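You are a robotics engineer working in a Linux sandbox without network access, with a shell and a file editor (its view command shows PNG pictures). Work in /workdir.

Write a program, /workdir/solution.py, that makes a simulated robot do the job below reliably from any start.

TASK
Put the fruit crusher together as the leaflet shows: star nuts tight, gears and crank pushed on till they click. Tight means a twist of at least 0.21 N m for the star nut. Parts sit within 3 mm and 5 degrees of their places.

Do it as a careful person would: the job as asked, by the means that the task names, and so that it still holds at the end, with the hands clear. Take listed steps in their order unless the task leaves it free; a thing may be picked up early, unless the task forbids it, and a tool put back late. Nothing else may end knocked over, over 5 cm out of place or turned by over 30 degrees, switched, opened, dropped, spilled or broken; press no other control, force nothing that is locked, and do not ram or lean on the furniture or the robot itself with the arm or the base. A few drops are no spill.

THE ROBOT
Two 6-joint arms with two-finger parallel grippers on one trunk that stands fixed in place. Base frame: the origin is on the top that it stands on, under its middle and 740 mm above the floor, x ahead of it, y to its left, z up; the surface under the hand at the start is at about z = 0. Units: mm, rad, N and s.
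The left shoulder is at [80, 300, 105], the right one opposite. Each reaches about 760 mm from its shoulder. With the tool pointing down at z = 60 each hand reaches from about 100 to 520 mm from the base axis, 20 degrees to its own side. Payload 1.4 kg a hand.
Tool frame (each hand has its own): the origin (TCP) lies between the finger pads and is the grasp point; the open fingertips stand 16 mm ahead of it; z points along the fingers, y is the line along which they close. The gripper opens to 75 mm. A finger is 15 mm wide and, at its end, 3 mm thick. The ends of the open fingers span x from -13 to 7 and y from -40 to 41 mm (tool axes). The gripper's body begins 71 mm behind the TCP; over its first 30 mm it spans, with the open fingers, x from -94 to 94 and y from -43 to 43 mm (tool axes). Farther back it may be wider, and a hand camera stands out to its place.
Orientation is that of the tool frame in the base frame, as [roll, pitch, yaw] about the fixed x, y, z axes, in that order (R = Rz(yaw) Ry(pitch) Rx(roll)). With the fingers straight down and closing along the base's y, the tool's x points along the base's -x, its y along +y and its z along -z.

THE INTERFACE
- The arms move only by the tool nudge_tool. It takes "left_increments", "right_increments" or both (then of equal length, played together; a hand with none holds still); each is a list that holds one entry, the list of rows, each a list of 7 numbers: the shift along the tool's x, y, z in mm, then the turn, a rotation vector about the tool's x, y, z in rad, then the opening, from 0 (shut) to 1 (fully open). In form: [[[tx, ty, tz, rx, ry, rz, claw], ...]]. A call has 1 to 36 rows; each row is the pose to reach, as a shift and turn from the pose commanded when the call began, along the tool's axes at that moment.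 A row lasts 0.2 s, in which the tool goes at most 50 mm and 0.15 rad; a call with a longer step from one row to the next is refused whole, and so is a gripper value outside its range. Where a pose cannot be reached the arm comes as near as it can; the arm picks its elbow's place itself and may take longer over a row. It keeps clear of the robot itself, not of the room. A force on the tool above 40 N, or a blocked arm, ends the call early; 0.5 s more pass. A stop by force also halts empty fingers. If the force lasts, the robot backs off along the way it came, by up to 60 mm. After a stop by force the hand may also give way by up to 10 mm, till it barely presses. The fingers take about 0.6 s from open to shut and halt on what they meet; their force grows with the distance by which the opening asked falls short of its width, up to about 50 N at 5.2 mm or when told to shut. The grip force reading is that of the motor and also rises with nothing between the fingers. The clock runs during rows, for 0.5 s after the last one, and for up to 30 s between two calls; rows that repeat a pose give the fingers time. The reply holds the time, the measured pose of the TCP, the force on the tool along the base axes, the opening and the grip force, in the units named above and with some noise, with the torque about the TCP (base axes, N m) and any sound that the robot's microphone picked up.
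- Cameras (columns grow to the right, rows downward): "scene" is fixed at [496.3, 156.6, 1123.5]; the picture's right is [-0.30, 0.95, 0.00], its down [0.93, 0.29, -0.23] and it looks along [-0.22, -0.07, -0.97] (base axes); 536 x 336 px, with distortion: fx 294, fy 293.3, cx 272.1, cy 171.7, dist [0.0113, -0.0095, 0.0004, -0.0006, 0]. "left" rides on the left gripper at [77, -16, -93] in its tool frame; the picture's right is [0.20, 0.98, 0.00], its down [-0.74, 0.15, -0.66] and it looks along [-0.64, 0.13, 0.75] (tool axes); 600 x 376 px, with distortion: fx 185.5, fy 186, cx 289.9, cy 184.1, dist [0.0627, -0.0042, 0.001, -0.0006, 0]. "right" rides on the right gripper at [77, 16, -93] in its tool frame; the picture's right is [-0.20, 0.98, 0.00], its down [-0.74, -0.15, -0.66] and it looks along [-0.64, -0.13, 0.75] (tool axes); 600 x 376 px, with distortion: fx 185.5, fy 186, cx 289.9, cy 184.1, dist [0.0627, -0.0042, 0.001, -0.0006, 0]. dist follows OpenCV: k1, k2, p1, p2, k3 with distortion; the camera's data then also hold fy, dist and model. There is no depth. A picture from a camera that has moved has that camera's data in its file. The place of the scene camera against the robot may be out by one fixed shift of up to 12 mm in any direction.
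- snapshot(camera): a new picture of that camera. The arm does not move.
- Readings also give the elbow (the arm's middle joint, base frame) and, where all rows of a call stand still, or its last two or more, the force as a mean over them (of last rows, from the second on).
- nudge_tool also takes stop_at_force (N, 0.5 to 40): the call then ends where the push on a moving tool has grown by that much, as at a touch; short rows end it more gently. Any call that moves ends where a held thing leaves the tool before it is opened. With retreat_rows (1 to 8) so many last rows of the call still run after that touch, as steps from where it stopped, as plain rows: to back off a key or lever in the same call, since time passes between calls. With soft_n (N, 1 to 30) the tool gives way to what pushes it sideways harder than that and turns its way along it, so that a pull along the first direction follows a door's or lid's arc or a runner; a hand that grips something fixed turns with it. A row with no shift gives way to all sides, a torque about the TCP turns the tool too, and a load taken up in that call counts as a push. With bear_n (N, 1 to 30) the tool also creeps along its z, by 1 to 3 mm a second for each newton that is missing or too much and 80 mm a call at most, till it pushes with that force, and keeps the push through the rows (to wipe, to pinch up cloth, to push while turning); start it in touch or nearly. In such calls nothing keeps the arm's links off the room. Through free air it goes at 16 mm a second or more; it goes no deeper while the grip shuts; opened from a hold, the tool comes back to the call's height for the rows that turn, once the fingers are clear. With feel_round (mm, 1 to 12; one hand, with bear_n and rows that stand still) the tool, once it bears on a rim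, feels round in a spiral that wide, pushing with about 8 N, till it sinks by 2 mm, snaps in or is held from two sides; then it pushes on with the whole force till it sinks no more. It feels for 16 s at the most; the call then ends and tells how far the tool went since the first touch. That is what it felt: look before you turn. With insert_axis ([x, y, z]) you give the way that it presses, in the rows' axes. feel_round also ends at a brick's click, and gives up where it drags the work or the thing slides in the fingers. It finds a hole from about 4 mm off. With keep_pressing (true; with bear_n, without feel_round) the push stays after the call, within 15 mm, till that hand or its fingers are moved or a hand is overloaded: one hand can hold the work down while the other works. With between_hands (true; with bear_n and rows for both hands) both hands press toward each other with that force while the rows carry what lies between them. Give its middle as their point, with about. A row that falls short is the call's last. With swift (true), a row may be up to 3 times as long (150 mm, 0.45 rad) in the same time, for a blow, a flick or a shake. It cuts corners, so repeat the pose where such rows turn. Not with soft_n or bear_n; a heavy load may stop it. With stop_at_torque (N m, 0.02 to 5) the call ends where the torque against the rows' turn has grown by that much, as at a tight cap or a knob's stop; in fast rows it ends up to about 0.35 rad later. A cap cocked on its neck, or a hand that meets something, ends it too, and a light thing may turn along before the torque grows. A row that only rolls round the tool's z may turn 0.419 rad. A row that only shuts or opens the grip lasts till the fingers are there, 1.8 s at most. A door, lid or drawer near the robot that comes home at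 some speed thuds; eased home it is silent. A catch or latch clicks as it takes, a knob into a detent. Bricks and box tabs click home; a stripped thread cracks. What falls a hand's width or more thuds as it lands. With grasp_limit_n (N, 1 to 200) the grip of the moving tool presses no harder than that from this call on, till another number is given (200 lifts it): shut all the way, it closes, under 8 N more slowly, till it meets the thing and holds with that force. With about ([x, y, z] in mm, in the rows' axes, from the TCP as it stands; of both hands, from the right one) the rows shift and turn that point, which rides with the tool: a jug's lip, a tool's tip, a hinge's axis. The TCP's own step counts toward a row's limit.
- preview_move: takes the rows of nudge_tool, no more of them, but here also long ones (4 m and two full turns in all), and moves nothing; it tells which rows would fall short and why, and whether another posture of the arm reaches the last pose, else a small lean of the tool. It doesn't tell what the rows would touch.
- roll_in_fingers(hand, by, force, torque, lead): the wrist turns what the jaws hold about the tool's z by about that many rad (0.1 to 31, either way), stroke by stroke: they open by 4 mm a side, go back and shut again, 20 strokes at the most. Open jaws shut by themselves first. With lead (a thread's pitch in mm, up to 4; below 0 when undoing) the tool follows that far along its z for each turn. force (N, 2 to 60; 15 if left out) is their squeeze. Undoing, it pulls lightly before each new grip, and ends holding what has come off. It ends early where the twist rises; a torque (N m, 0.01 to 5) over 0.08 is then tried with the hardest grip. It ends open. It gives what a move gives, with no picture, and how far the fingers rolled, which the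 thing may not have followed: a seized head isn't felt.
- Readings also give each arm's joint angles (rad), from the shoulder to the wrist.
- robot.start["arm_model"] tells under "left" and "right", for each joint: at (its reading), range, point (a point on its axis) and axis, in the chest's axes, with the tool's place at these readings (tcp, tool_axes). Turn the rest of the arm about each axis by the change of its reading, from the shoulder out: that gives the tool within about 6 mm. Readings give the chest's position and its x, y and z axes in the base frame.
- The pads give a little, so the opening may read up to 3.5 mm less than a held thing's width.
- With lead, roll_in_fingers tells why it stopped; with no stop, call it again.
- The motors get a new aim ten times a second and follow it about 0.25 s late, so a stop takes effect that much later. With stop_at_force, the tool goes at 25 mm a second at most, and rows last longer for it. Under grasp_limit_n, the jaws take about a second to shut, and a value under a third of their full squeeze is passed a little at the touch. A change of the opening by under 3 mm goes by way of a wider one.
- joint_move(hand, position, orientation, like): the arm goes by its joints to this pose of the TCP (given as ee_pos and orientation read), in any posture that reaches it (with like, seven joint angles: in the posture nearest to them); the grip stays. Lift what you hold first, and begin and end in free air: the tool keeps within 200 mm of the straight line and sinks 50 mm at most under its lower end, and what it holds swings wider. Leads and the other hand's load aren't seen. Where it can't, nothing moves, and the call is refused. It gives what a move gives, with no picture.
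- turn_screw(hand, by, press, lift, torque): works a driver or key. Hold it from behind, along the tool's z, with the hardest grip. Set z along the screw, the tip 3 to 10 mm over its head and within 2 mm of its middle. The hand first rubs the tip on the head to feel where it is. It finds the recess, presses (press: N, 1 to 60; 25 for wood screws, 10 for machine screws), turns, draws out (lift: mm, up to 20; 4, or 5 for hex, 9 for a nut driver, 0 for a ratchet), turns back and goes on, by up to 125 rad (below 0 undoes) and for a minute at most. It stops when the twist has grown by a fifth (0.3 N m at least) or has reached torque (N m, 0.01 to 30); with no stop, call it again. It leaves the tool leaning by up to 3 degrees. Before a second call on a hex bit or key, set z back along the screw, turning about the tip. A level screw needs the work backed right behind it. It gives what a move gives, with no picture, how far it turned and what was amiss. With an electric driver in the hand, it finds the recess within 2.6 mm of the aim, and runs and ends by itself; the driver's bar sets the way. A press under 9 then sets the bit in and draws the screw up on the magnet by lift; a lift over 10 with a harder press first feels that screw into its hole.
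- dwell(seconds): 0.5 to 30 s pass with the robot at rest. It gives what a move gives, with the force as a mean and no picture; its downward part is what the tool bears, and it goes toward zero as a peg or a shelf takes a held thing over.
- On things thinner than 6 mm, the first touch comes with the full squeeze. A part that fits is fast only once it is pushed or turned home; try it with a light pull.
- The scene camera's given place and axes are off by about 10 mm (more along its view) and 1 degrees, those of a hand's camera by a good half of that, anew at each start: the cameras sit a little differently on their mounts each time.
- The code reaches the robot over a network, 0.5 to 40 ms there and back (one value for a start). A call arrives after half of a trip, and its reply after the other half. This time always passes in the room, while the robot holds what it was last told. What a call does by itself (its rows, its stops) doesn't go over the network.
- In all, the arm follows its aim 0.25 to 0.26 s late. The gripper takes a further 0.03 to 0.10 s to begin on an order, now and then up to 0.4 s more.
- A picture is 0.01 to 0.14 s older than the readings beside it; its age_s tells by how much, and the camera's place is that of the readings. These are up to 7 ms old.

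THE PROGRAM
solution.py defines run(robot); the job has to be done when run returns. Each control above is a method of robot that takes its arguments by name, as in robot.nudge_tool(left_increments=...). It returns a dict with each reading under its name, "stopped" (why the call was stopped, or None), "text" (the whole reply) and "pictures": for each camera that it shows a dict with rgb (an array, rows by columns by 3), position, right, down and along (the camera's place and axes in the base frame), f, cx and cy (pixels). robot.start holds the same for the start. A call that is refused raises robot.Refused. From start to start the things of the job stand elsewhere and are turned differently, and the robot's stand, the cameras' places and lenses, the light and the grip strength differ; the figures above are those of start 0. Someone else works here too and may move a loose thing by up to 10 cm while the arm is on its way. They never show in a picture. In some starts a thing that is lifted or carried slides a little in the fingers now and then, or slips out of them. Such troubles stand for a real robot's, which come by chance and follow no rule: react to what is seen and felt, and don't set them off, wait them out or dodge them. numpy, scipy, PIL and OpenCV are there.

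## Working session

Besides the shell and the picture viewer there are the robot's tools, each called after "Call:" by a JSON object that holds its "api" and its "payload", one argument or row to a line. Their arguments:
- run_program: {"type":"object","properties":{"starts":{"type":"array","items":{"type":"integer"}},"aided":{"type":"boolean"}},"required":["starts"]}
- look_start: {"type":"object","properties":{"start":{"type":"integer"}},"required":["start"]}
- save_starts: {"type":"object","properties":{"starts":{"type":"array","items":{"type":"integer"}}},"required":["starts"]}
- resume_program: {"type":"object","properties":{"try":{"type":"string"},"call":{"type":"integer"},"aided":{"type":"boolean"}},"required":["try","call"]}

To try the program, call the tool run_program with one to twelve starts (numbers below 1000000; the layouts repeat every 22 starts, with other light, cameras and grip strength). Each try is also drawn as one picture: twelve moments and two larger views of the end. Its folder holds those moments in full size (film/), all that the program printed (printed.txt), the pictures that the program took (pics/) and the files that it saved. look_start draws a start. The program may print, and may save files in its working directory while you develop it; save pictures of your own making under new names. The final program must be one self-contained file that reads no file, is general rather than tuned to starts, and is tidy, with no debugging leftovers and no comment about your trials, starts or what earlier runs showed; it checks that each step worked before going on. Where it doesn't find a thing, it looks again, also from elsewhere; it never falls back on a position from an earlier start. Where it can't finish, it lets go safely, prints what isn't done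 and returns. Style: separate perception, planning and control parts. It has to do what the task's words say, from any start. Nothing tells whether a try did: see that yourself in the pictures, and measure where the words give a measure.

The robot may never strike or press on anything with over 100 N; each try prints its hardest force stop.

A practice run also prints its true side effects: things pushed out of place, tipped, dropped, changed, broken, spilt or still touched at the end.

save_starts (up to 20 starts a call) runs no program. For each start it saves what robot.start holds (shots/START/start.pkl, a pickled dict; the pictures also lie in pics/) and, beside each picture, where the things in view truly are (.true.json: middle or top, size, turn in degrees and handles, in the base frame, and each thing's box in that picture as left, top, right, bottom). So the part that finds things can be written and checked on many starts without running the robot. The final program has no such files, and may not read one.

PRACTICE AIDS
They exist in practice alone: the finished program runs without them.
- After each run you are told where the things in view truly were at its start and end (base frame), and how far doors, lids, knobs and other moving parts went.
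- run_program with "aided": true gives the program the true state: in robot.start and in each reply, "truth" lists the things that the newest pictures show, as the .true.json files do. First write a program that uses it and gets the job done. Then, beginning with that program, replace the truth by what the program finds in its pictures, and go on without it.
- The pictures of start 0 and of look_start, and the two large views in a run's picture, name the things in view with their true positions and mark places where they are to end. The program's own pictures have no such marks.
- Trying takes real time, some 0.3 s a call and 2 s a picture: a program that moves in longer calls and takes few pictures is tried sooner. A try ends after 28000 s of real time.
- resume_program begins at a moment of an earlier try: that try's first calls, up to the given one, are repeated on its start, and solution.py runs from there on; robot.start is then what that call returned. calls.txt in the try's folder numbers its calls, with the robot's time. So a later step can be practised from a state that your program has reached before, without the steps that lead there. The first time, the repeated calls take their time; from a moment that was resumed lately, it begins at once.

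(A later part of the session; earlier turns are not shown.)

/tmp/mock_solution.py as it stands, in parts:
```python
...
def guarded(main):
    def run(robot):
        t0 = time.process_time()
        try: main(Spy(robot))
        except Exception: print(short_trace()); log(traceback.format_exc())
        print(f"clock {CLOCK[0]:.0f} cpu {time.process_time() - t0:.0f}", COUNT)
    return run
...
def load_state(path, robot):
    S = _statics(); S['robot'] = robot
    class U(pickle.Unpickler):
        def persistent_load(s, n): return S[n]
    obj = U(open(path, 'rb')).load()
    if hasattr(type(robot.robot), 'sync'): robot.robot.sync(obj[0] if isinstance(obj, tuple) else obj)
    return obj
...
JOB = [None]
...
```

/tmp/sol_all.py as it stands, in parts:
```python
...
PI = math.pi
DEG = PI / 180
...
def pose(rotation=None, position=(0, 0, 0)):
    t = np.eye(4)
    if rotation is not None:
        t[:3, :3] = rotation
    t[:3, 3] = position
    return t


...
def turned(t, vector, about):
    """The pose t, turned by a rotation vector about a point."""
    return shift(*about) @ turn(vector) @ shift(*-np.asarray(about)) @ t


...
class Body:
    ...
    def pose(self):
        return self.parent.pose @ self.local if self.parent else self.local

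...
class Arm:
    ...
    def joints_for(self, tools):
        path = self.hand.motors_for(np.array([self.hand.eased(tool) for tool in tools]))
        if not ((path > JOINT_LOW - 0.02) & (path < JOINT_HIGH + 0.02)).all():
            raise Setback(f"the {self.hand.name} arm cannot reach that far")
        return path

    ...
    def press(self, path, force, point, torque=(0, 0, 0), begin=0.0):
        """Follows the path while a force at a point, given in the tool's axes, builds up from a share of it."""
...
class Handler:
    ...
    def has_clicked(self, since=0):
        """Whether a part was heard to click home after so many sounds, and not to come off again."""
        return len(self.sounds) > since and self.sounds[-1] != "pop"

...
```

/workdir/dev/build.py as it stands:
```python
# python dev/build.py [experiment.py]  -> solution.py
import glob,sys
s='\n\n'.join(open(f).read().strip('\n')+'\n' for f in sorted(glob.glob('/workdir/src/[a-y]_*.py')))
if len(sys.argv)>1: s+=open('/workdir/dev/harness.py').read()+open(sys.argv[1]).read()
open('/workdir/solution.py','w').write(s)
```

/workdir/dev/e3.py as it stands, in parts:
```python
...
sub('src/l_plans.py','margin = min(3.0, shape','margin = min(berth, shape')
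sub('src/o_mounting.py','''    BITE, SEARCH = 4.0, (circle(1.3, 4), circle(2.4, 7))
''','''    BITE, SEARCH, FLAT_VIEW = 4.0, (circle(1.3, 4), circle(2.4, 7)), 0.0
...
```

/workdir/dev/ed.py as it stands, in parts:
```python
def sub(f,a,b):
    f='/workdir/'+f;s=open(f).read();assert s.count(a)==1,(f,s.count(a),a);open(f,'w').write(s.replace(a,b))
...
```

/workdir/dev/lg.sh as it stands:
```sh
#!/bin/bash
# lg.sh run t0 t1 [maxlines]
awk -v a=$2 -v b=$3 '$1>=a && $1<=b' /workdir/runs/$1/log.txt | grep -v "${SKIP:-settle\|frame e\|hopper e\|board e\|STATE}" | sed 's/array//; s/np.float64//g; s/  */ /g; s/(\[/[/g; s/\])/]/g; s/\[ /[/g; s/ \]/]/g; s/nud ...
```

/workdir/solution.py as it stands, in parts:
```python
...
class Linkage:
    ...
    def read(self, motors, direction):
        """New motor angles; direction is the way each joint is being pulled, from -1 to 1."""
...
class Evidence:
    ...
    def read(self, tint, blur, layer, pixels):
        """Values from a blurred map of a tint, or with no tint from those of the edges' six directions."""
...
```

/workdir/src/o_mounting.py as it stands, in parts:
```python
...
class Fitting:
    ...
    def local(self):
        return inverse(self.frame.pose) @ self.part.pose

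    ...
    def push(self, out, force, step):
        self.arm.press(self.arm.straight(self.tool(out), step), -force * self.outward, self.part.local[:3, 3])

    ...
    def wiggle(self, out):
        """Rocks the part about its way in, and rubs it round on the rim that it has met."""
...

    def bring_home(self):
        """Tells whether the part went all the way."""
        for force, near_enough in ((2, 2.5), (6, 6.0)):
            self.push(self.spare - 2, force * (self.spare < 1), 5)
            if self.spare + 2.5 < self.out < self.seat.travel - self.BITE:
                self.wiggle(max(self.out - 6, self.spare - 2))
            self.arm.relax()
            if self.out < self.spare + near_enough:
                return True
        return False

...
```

```bash
cd /workdir/src; cat p_scout.py q_job.py g_world.py; ls ../dev
```

```text
# ======================================================================
# Control IV: searching the work area
# ======================================================================

class Scout:
    """Moves the cameras about till things are found."""

    MOST_VIEWS, FIRST_SWEEP = 20, 7

    def __init__(self, handler):
        self.handler, self.world, self.eyes, self.has_surveyed = handler, handler.world, handler.eyes, False

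    def look_from(self, hand, motors):
        self.handler.park(self.world.other(hand))
        self.handler.go(hand, motors)
        picture = self.handler.look(hand)
        self.eyes.follow(picture, self.world.board)
        return picture

    def look_further(self, finder, hints):
        view = most_telling_view(self.world, *finder.wishes(hints), [picture.pose for picture in finder.album])
        if not view:
            raise Setback("there is no place to look from")
        finder.add(self.look_from(*view))

    def search(self, finder, things, hints):
        """Goes on looking till the things are known, or there is little hope."""
        finder.study()
        for _ in range(self.MOST_VIEWS):
            if not all(thing.known for thing in things):
                self.look_further(finder, hints)
                finder.study()
        finder.settle(forced=True)

    def find_again(self, things):
        if not all(thing.known for thing in things):
            with Finder(self.eyes) as finder:
                self.search(finder, things, finder.hints(self.eyes.overview()))
        for thing in things:
            thing.newly_lost = False

    def spot_frame(self, picture):
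        """Finds the frame by its green tint."""
        finder, frame = Finder(self.eyes), self.world.frame
        guesses = [guess for spot, area in finder.patches(picture, ["green"], 70.0)[:2] if area > FRAME.patch_area[0]
                   for guess in finder.guesses_at([picture], FRAME, spot) if guess.sightings]
        best = max(guesses, key=lambda guess: guess.sightings[picture].score, default=None)
        if best and best.sightings[picture].seen:
            frame.put(None, best.pose, LYING_FLAT)
            self.eyes.accept(picture, frame, FRAME.shape, best.sightings[picture])

    def trace_frame(self, picture):
        """Seeks the frame round the place where it stood; once the hopper is on, that shows it best."""
        frame = self.world.frame
        mark = self.world.mounted_hopper or frame
        sighting = self.eyes.best_around(picture, mark, mark.about_middle(spread((25, 25, 0.1), (0.1, 0.1, 8))), 60, 60)
        if sighting.score > GOOD_FIT:
            placed = picture.pose @ sighting.placed @ inverse(mark.pose) @ frame.pose
            frame.put(None, FRAME.at_rest(placed, frame.pose[2, 3]), spread((6, 6, 0.4), (0.4, 0.4, 3)))
            self.eyes.accept(picture, mark, mark.shape, sighting)

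    def find_frame(self):
        """The scene camera shows where the frame stands; if not, the hands' cameras seek it."""
        for hand in self.world.hands:
            self.handler.park(hand)
        picture, frame = self.eyes.overview(), self.world.frame
        if frame.was_known:
            self.trace_frame(picture)
        if not frame.known:
            self.spot_frame(picture)
        self.find_again([frame])
        if not frame.known:
            raise Setback("the frame is nowhere to be seen")

    def find_board(self):
        """The frame stands on the board."""
        board, picture = self.world.board, self.eyes.overview()
        board.put(None, moved(board.pose, (self.world.frame.middle - board.middle) * Y), spread((8, 8, 0.05), (0.02, 0.02, 1)))
        self.eyes.gauge_light(picture)
        self.eyes.follow(picture, board, board.about_middle(spread((25, 25, 0.01), (0.01, 0.01, 2))), 1.0)

    def calibrate(self, finder, hand):
        """Learns from the frame how an arm and its camera truly stand."""
        frame = self.world.frame
        self.handler.arms[hand].set_gap(FULL_GAP)
        self.eyes.find_own_fingers(hand, self.eyes.picture(hand))
        for side in ((-0.3, hand.side, 1.2), (-1, 0.2 * hand.side, 1.5), (0.2, 0.5 * hand.side, 1.5)):
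            space = Space(self.world, hand, other_arm=False, floor=self.world.unseen_height)
            motors = view_for(space, frame, frame.middle, (200, 260), lambda views: 3 * np.arccos(views @ unit(side)))
            if motors is not None:
                finder.add(self.look_from(hand, motors))

    def survey(self):
        """Finds the frame, the board and all the parts."""
        self.find_frame()
        self.find_board()
        with Finder(self.eyes) as finder:
            hints = finder.hints(self.eyes.overview())
            for hand in self.world.hands:
                self.calibrate(finder, hand)
            for _ in range(self.FIRST_SWEEP):
                self.look_further(finder, hints)
            self.search(finder, self.world.things, hints)
        self.has_surveyed = True
# ======================================================================
# The job
# ======================================================================

class Job:
    MOST_SETBACKS = 8

    def __init__(self, robot):
        self.robot, self.handler, self.seats = robot, Handler(robot), leaflet()
        self.world = self.handler.world
        self.parts = [self.world.add(seat.kind) for seat in self.seats]
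        self.planner, self.scout = Planner(self.world), Scout(self.handler)

    def choose(self, seat):
        """The part for the seat, and its next carry."""
        used = [other.part for other in self.seats]
        spare = [part for part in self.parts if part.kind is seat.kind and part not in used]
        held = [part for part in spare if self.world.holder(part)]
        if not held:
            self.scout.find_again([part for part in self.parts if part in spare or part.newly_lost])
        options, trouble = [], Setback(f"the {seat.name} is nowhere to be seen")
        for part in held or [part for part in spare if part.known]:
            try:
                options.append((self.planner.next_hop(part, seat), part))
            except Setback as setback:
                trouble = setback if part.parent else Missing(part, "cannot be taken as it seems to lie")
        if not options:
            raise trouble
        return min(options, key=lambda option: option[0].cost)

    def advance(self, seat):
        """Does the next thing that the seat needs."""
        if not self.world.frame.known:
            self.scout.find_frame()
        if seat.part and seat.kind in (DISH, NUT):
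            return (Centring if seat.kind is DISH else Tightening)(self.handler, seat).run()
        if seat.part:
            return verify(self.handler, seat)
        hop, part = self.choose(seat)
        if not hop.hand.held:
            self.planner.tried.append((part, hop))
            return self.handler.take(hop, part)
        if hop.final:
            return fitting_for(seat)(self.handler, hop, seat).run()
        return self.handler.set_down(hop)

    def recover(self, setback):
        """Brings the belief in line with what went wrong, and gets the hands free."""
        print(setback)
        gone = [hand.held for hand in self.world.hands if hand.has_lost_part]
        for thing in gone + ([setback.thing] if isinstance(setback, Missing) else []):
            thing.forget()
            for hand in self.world.hands:
                hand.held = None if hand.held is thing else hand.held
            for seat in self.seats:
                seat.part = None if seat.part is thing else seat.part
        for hand in self.world.hands:
            if not hand.parked:
                self.handler.back_off(hand)

    def persist(self, step, is_done):
        """Repeats a step till its end is reached or too much has gone wrong; tells which."""
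        setbacks = 0
        for _ in range(4 * self.MOST_SETBACKS):
            try:
                if not is_done() and setbacks < self.MOST_SETBACKS:
                    step()
            except (Setback, self.robot.Refused) as setback:
                setbacks += 1
                with contextlib.suppress(Setback, self.robot.Refused):
                    self.recover(setback)
        return is_done()

    def withdraw(self):
        """Lays down what a hand still holds, and takes the hands away."""
        for hand in sorted(self.world.hands, key=lambda hand: not hand.held):
            if hand.held:
                self.handler.set_down(self.planner.way_to_put_down(hand.held))
            self.handler.park(hand)

    def run(self):
        hands = self.world.hands
        if self.persist(self.scout.survey, lambda: self.scout.has_surveyed):
            for seat in self.seats:
                if not self.persist(functools.partial(self.advance, seat), lambda: seat.done):
                    break
        self.persist(self.withdraw, lambda: all(hand.parked and not hand.held for hand in hands))
        undone = [seat.name for seat in self.seats if not seat.done]
        print("Not done: " + ", ".join(undone) if undone else "The fruit crusher is put together.")


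def run(robot):
    Job(robot).run()
# ======================================================================
# The world as the robot believes it to be
# ======================================================================

WORK_AREA = ((80, 560), (-620, 700))


def about_middle(shape, room_pose, covariance):
    """The covariance of a shape's twist, from one in the room's axes about its middle."""
    a = adjoint(shift(*shape.middle) @ pose(room_pose[:3, :3].T))
    return a @ covariance @ a.T


class Thing(Body):
    def __init__(self, belief, kind):
        super().__init__(belief, None, np.eye(4), np.zeros((6, 6)))
        self.kind, self.shape, self.known, self.was_known = kind, kind.shape, False, False
        self.newly_lost, self.votes = False, 0.0

    @property
    def middle(self):
        return apply(self.pose, self.shape.middle)

    def put(self, parent, room_pose, covariance):
        """The covariance is given in the room's axes."""
        super().put(parent, room_pose, about_middle(self.shape, room_pose, covariance))
        self.known = self.was_known = True

    def forget(self):
        """The thing's pose is kept only as the place where it was last seen."""
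        self.put(None, self.pose, np.zeros((6, 6)))
        self.known, self.newly_lost, self.votes = False, True, 0.0

    def overlaps(self, other):
        if norm(self.middle - other.middle) > self.shape.radius + other.shape.radius:
            return False
        small, large = sorted((self, other), key=lambda thing: thing.shape.radius)
        points = apply(inverse(large.pose) @ small.pose, small.shape.skin(small.shape.radius / 8))
        return large.shape.outside_by(points).min() < -2.5 or norm(self.middle - other.middle) < small.shape.radius / 2

    def about_middle(self, covariance):
        """The covariance of the thing's twist, from one in the room's axes."""
        return about_middle(self.shape, self.pose, covariance)

    def about_parent(self, covariance):
        """The covariance of the thing's twist, from one in its parent's axes."""
        a = adjoint(inverse(self.local))
        return a @ covariance @ a.T


class Hand(Linkage):
    """An arm with its gripper."""

    def __init__(self, belief, chest, name):
        super().__init__(belief, chest, SIDES[name])
        self.name, self.camera_shape = name, camera_shape(SIDES[name])
        self.gap, self.held, self.grip, self.gripped_gap = FULL_GAP, None, None, 0.0

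    def fingers(self, tool, gap):
        return [(finger, tool @ shift(y=sign * gap / 2)) for finger, sign in zip(FINGERS, SIGNS)]

    @property
    def parked(self):
        return sweep(self.motors, PARKED) <= 60

    @property
    def has_lost_part(self):
        return bool(self.held) and self.gap < 0.4 * self.gripped_gap

    def grip_slack(self, millimetres, degrees):
        """The covariance of a shift of the held part between the pads, which leave it play mostly along themselves."""
        across = degrees * (0.1 if self.held.kind.small and self.grip.mounts else 0.4)
        spin = spread(0, (0, 0, degrees * (self.held.kind in (NUT, CRANK))))
        return self.held.about_parent(spread(millimetres * np.array([1, 0.2, 1]), (across, degrees, across))) + spin

    def bodies(self, motors=None):
        """The shapes of the whole arm, each with its pose, as it stands or at other joint angles."""
        motors = self.motors if motors is None else motors
        tool, links = self.tool_at(motors), self.links_at(motors)
        return (self.fingers(tool, self.gap) + [(PALM, tool), (self.camera_shape, tool)]
                + [(shape, links[k]) for k, shape in LINK_SHAPES.items()])


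class World:
    def __init__(self):
        self.belief = Belief()
        chest = Body(self.belief, None, shift(z=105) @ rot_y(-1 * DEG), spread((5, 4, 3.5), (0.6, 1.0, 1.8)))
        self.hands = [Hand(self.belief, chest, name) for name in SIDES]
        self.things = []
        self.board, self.frame = self.add(BOARD), self.add(FRAME)
        self.board.local = shift(330, 0, BOARD_TOP)

    def add(self, kind):
        self.things.append(Thing(self.belief, kind))
        return self.things[-1]

    @property
    def unseen_height(self):
        """How high the things may stand whose places are not known."""
        return max((BOARD_TOP + thing.kind.height for thing in self.things if not thing.known), default=0.0)

    def bodies(self, but=None):
        """The shapes of the known things on the board, each with its pose."""
        return [(thing.shape, thing.pose) for thing in self.things if thing.known and thing not in (but, self.board)]

    @property
    def mounted_hopper(self):
        return next((thing for thing in self.things if thing.kind is HOPPER and thing.parent is self.frame), None)

    def other(self, hand):
        return self.hands[hand is self.hands[0]]

    def holder(self, thing):
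        return next((hand for hand in self.hands if hand.held is thing), None)

    def beyond_board(self, point):
        """How far a point lies beyond the board's nearest edge, and the way out over that edge."""
        local = apply(inverse(self.board.pose), point)[:2]
        beyond = np.abs(local) - self.board.shape.high[:2]
        return beyond.max(), self.board.pose[:3, beyond.argmax()] * np.sign(local[beyond.argmax()])

    def straddles_edge(self, thing):
        beyond = [self.beyond_board(corner)[0] for corner in apply(thing.pose, thing.shape.corners)]
        return min(beyond) < -1 and max(beyond) > 1

    def ground(self, point):
        return BOARD_TOP if not self.board.known or self.beyond_board(point)[0] < 0 else 0.0

    def has_room(self, thing):
        """Whether a thing stays out of the known ones."""
        others = [other for other in self.things if other.known and other is not self.board]
        return not any(thing.overlaps(other) for other in others if self.frame.known or other.parent is not self.frame)
a1.py
al.py
b1.py
b2.py
b3.py
b4.py
build.py
c1.py
c2.py
c3.py
cache.py
ck.py
crops.py
e1.py
e2.py
e3.py
e4.py
e5.py
ed.py
ex1.py
ex2.py
ex3.py
ex4.py
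f1.py
f2.py
f3.py
f4.py
f5.py
f6.py
f7.py
fr.py
fr2.py
g1.py
g2.py
g3.py
g4.py
g5.py
g6.py
g7.py
h1.py
harness.py
kin.py
leaf.py
lg.sh
load.py
log.txt
mk.py
mock.py
mock0.py
mont.py
n1.py
nuts.py
old_solids.py
ov.py
p1.py
p10.py
p11.py
p12.py
p2.py
p3.py
p4.py
p5.py
p6.py
p7.py
p8.py
p9.py
par.sh
q.py
q1.py
q2.py
q3.py
q4.py
r1.py
r2.py
replay.py
rp.py
rr.py
s1.py
s2.py
s3.py
s4.py
s5.py
s6.py
s7.py
sheet.py
st.py
survey_lib.py
t1.py
t2.py
t3.py
t4.py
t5.py
t6.py
t7.py
t8.py
tf.py
tri.py
v.py
vis0.py
w1.py
w2.py
w3.py
w4.py
w5.py
w6.py
w7.py
w8.py
worlds.py
wv.py
x1.py
x2.py
x3.py
x4.py
xb.py
xfull.py
xmock.py
xsurvey.py
xsweep.py
z.py
```

```bash
cd /workdir/runs; for r in 024_* 023_* 022_*; do awk -v r=$r '/ push 0 1 3| wiggle 0 /{t=$1} /heard: snap/{printf "%.1f ", $1-t} END{print r}' $r/log.txt; done | sort -k1 | grep " "; grep -n "def turned" -A6 ../src/a_geometry.py; grep STATE 024_start54/log.txt | tail -3; cat ../dev/x4.py
```

```text
0.9 0.9 75.4 022_start11
0.9 1.8 45.2 023_start7
0.9 1.8 51.3 024_start47
1.0 1.0 45.2 023_start30
1.0 1.8 97.5 024_start33
1.0 1.9 0.9 024_start54
1.8 0.9 54.6 024_start60
1.8 1.0 48.9 022_start13
1.8 1.8 54.7 022_start6
1.8 1.8 76.2 023_start17
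1.8 1.8 84.5 022_start9
1.8 1.9 53.8 024_start44
1.8 2.8 0.9 024_start31
1.8 3.9 56.5 022_start18
1.9 0.9 0.9 024_start48
1.9 1.0 87.5 023_start25
1.9 1.9 50.6 024_start40
1.9 1.9 55.3 022_start0
1.9 2.0 1.0 024_start28
1.9 2.8 1.8 022_start1
1.9 2.8 87.1 023_start27
1.9 4.0 113.4 022_start14
2.9 2.9 0.9 024_start46
3.0 2.8 80.1 023_start15
3.0 4.2 1.9 023_start19
4.2 1.9 124.0 022_start5
126:def turned(t, vector, about):
127-    """The pose t, turned by a rotation vector about a point."""
128-    return shift(*about) @ turn(vector) @ shift(*-np.asarray(about)) @ t
129-
130-
131-def axes_pose(z, x, position=(0, 0, 0)):
132-    """The pose with this z axis whose x axis is nearest to x."""
1082.8 STATE 10 call 461
1148.8 STATE 11 call 495
1329.8 STATE 12 call 636
def frame_truth(): return [(t['centre'][:2], t['yaw']) for t in TRUTH[0] if t['name'] == 'crusher frame']
def peek(F, label):
    H = F.handler; o = H.world.other(F.hand); pic = H.look(o); H.eyes.follow(pic, F.part)
    log(label, *fit_say(F), 'T', F.arm.torque.round(2).tolist(), frame_truth())
def main(robot):
    J, Tg = load_state('/workdir/runs/016_start8/state_end.pkl', robot); H = J.handler; W = J.world; COUNT['calls'] = 380
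    arm = Tg.arm; hand = Tg.hand; Tg.out = 1
    arm.set_gap(38); arm.make_aim_sure(); arm.settle(Tg.tool(0)); arm.set_gap(0)
    for a in np.arange(4, 95, 4):
        r = arm.play(Tg.aims([a * DEG] * 2)); H.robot.snapshot(camera='scene')
        log(a, 'hand', (tw(Tg.tool(0), hand.tool.pose)[5]).round(1), 'twist', Tg.twist.round(2), 'F', arm.force, truth_near(Tg.nut), frame_truth())
        if Tg.twist > 1.6 or 'crack' in r['text']: break
    arm.relax(); arm.set_gap(38); arm.line(hand.tool.pose @ shift(z=-25))
    J.seats[8].part.local = J.seats[8].local @ shift(z=1); H.look(hand)
    seat = J.seats[10]
    for _ in range(6):
        hop, part = J.choose(seat)
        if not hop.hand.held: H.take(hop, part)
        elif hop.final: break
        else: H.set_down(hop)
    F = Fitting(H, hop, seat); arm = F.arm; hand = F.hand
    F.approach(); save_state('a', robot, (J, F)); F.align(); log('witness', H.witness(hand, part, [part.pose[:3, 3] - 4 * F.outward], lambda d: 4 * (d @ unit(hand.camera.pose[:3, 3] - part.middle)) ** 2)); peek(F, 'witness')
    arm.settle(F.tool(seat.travel + 3), 0.6, 4, part.local[:3, 3], F.outward); peek(F, 'settled'); save_state('b', robot, (J, F))
    F.push(seat.travel - 4, 1.5, 1.5); peek(F, 'pushed')
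    if F.out > seat.travel - 3: F.feel(); peek(F, 'felt')
    save_state('c', robot, (J, F))
    if F.out < seat.travel - 3:
        F.push(0, 1, 3); peek(F, 'slid'); save_state('d', robot, (J, F))
        for f in (3, 6, 9, 12, 16, 20):
            r = arm.press([hand.motors], -f * F.outward, part.local[:3, 3], begin=.6); peek(F, f'f{f}')
            if 'click' in r['text']: break
run = guarded(main)
```

```bash
cd /workdir/dev; cat ed.py; python - <<'E'
from ed import *
sub('src/o_mounting.py','''    def bring_home(self):
        sounds = len(self.handler.sounds)
        self.push(0, 1, 3)
        if self.out > 5:
            self.wiggle(0)
        for force in (4, 7, 10, 14):
            if self.out < 7 and not self.handler.has_clicked(sounds):
                self.arm.press([self.hand.motors], -force * self.outward, self.part.local[:3, 3], begin=0.6)
''','''    def rocking(self):
        """Joint angles that tilt the part both ways; if it is askew between the pads, it jams on the shaft."""
        tool, angles = self.hand.tool.pose, 6 * DEG * np.sin(np.linspace(0, 2 * PI, 17)[1:])
        return self.arm.joints_for([turned(tool, angle * tool[:3, 1], self.part.pose[:3, 3]) for angle in angles])

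    def bring_home(self):
        sounds = len(self.handler.sounds)
        self.push(0, 1, 3)
        if self.out > 5:
            self.wiggle(0)
        for force, rocks in ((4, False), (7, False), (10, False), (14, False), (6, True)):
            if self.out < 7 and not self.handler.has_clicked(sounds):
                path = self.rocking() if rocks else [self.hand.motors]
                self.arm.press(path, -force * self.outward, self.part.local[:3, 3], begin=0.6)
''')
E
cat > x5.py <<'E'
def main(robot):
    J = JOB[0] = load_state('/workdir/runs/024_start54/state_11.pkl', robot); COUNT['calls'] = 495; COUNT['pics'] = 123
    J.seats = J.seats[12:]; J.run()
run = guarded(main)
E
python build.py x5.py; sed -n 490,499p ../runs/024_start54/calls.txt | cut -c1-150
```

```text
def sub(f,a,b):
    f='/workdir/'+f;s=open(f).read();assert s.count(a)==1,(f,s.count(a),a);open(f,'w').write(s.replace(a,b))
def cut(f,a,b,new):
    f='/workdir/'+f;s=open(f).read();assert s.count(a)==1,(f,s.count(a),a);i=s.index(a);j=s.index(b,i) if b else len(s);open(f,'w').write(s[:i]+new+s[j:])
490 1144.0 s nudge_tool
491 1145.0 s nudge_tool
492 1145.9 s nudge_tool
493 1147.0 s nudge_tool
494 1148.8 s nudge_tool
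495 1148.8 s snapshot
496 1152.9 s nudge_tool
497 1158.4 s nudge_tool
498 1158.4 s snapshot
499 1159.5 s nudge_tool
```

Call:
{"api": "resume_program", "payload": {
  "try": "024_start54",
  "call": 495,
  "aided": true
}}

```text
start 54: the program ran to its end; ended at 1211 s after 35 calls; force stops 0; side effects: none; picture: runs/025_start54/film.png
truly, at the start (base frame, mm): pulp dish middle [199.0, -206.0, 30.0], turned -86.0 degrees; bearing middle [490.0, -413.0, 29.0], turned 11.0 degrees; bearing middle [282.0, -438.0, 29.0], turned -86.0 degrees; bearing middle [404.0, -436.0, 29.0], turned 164.0 degrees; bearing middle [515.0, -342.0, 17.0], turned 130.0 degrees; long-shafted roller middle [214.0, 159.0, 32.0], turned 0.0 degrees; short-shafted roller middle [299.0, 150.0, 32.0], turned 0.0 degrees; hopper middle [280.0, -340.0, 46.0], turned 90.0 degrees; white gear middle [502.0, 141.0, 20.0], turned 173.0 degrees; black gear middle [462.0, -4.0, 22.0], turned 117.0 degrees; crank middle [192.0, 303.0, 38.0], turned 140.0 degrees; star nut middle [314.0, 369.0, 24.0], turned -95.0 degrees; star nut middle [249.0, 412.0, 12.0], turned 102.0 degrees; crusher frame middle [290.0, -40.0, 70.0], turned 90.0 degrees; crusher board middle [330.0, -30.0, 13.0], turned 90.0 degrees; pink straining cloth middle [399.0, 679.0, 13.0], its own corners [[316.0, 798.0, 1.0], [301.0, 579.0, 2.0], [470.0, 553.0, 2.0], [475.0, 787.0, 1.0]], 37% lying open
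truly, at the end (base frame, mm): pulp dish middle [291.0, -42.0, 38.0], turned -90.0 degrees; bearing middle [268.0, -97.0, 99.0], turned -90.0 degrees; bearing middle [312.0, -97.0, 99.0], turned 90.0 degrees; short-shafted roller middle [267.0, -32.0, 95.0], turned 0.0 degrees; hopper middle [289.0, -42.0, 151.0], turned 90.0 degrees; white gear middle [313.0, 35.0, 95.0], turned -1.0 degrees; black gear middle [267.0, 35.0, 95.0], turned 0.0 degrees; crank middle [314.0, 81.0, 67.0], turned -6.0 degrees; star nut middle [195.0, -40.0, 131.0], turned 65.0 degrees; star nut middle [385.0, -41.0, 131.0], turned -80.0 degrees; pink straining cloth middle [399.0, 679.0, 13.0], its own corners [[316.0, 798.0, 1.0], [301.0, 579.0, 2.0], [470.0, 553.0, 2.0], [475.0, 787.0, 1.0]], 37% lying open; crusher frame middle [290.0, -41.0, 70.0], turned 90.0 degrees
The fruit crusher is put together.
clock 1211 cpu 3 {'calls': 530, 'pics': 130}
```

```bash
cd /workdir/dev; SKIP='frame e\|hopper e\|board e\|STATE\|stops so far\|settle' W=190 ./lg.sh 025_start54 0 1400 40
```

```text
 0.0 == crank left lies [192.2 298.2 37.8] grip [0.6 0. -0.8] [-0.9 0. 21.9] final [312. 63.5 96.4] [-0.2 -0.8 -0.6] 8.2 cpu2
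1158.2 p124l crank e0.72 t0.86 sh1.00 len471 d [-0.1 0.2 1.7] [-0.2 0.1 -0.] near+-0.00 
1160.5 p125l crank e0.66 t0.83 sh1.00 len503 d [-0.1 0.4 1.3] [-0.1 0. 0.] near+-0.00 
1165.6 p126l crank e0.73 t0.74 sh0.82 len420 d [-0.3 -1.1 3.8] [3.6 4. 1.2] near+0.00 
1165.6 took gap 21.0 inhand [1.1 0.3 1.2 -0.3 -5.5 1.1] ([-97., 342., 56.], 140.0, 15)
1165.6 == crank left held [192.8 297.3 71.5] grip [0.5 -0. -0.8] [0. -0.4 20.8] final [312. 62.5 95.4] [-0. -0.8 -0.5] 8.5 cpu3
1171.5 p127l crank e0.64 t0.84 sh0.82 len424 d [0.1 0.1 -0.1] [0.2 -0.2 0.5] near+-0.00 
1173.2 p128l crank e0.65 t0.87 sh0.83 len421 d [-0.1 0.2 0.1] [0.5 -0.1 0.4] near+-0.00 
1178.0 p129r crank e0.65 t0.92 sh0.62 len175 d [0.9 -0.7 0.3] [-0.4 -0.2 -0.2] near+-0.01 
1178.0 align 1 [-0.6 25.8 -4.1] [0.5 0.5 0.2] F [-0.3 1.3 0.] gap 21.0 ([22., 142., 50.], -92.0, 96)
1182.0 poise 23.0 [0.4 23.2 0.3] [0.1 -0. -0.] F [3.9 0.2 0.6] gap 21.0 ([22., 142., 50.], -92.0, 96)
1184.4 push 7.5 1 2 [-0.5 12.6 -2.7] [-0. 1. 0.8] F [-0.3 6. 2.9] gap 21.0 ([22., 142., 50.], -92.0, 96)
1188.3 wiggle 7.5 [-1.1 6.6 -1.4] [0.1 -0.3 -0.5] F [-4.6 0.8 -2.5] gap 21.0 ([22., 142., 50.], -92.0, 96)
1189.7 push 0 1 3 [0.2 4. -1.7] [0.3 0.5 0.6] F [-3.4 5.7 -0.7] gap 21.0 ([22., 142., 50.], -92.0, 96)
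1197.8 #524 None heard: snap
1198.7 bring_home [1.3 1.9 -0.4] [-0.8 0.8 0.3] F [1.2 0.4 -1.] gap 21.0 ([22., 142., 50.], -92.0, 96)
1201.6 p130l crank e0.63 t0.93 sh1.00 len403 d [1. 2.5 -0.] [0.9 -1. -0.8] near+0.00 
1201.6 DONE 0 crank [0.5 -0. 1.8 0.8 -0.8 -0.] ([24., 122., 55.], -6.0, 90) [[290.0, -41.0], 90.0)]
```

```bash
cd /workdir/dev; cp -r ../src ../keep/src_026; python build.py xfull.py; python -c "import ast;ast.parse(open('/workdir/solution.py').read())"; tail -3 ../solution.py
```

```text
def main(robot):
    Job.MOST_SETBACKS = 4; JOB[0] = Job(robot); JOB[0].run()
run = guarded(main)
```

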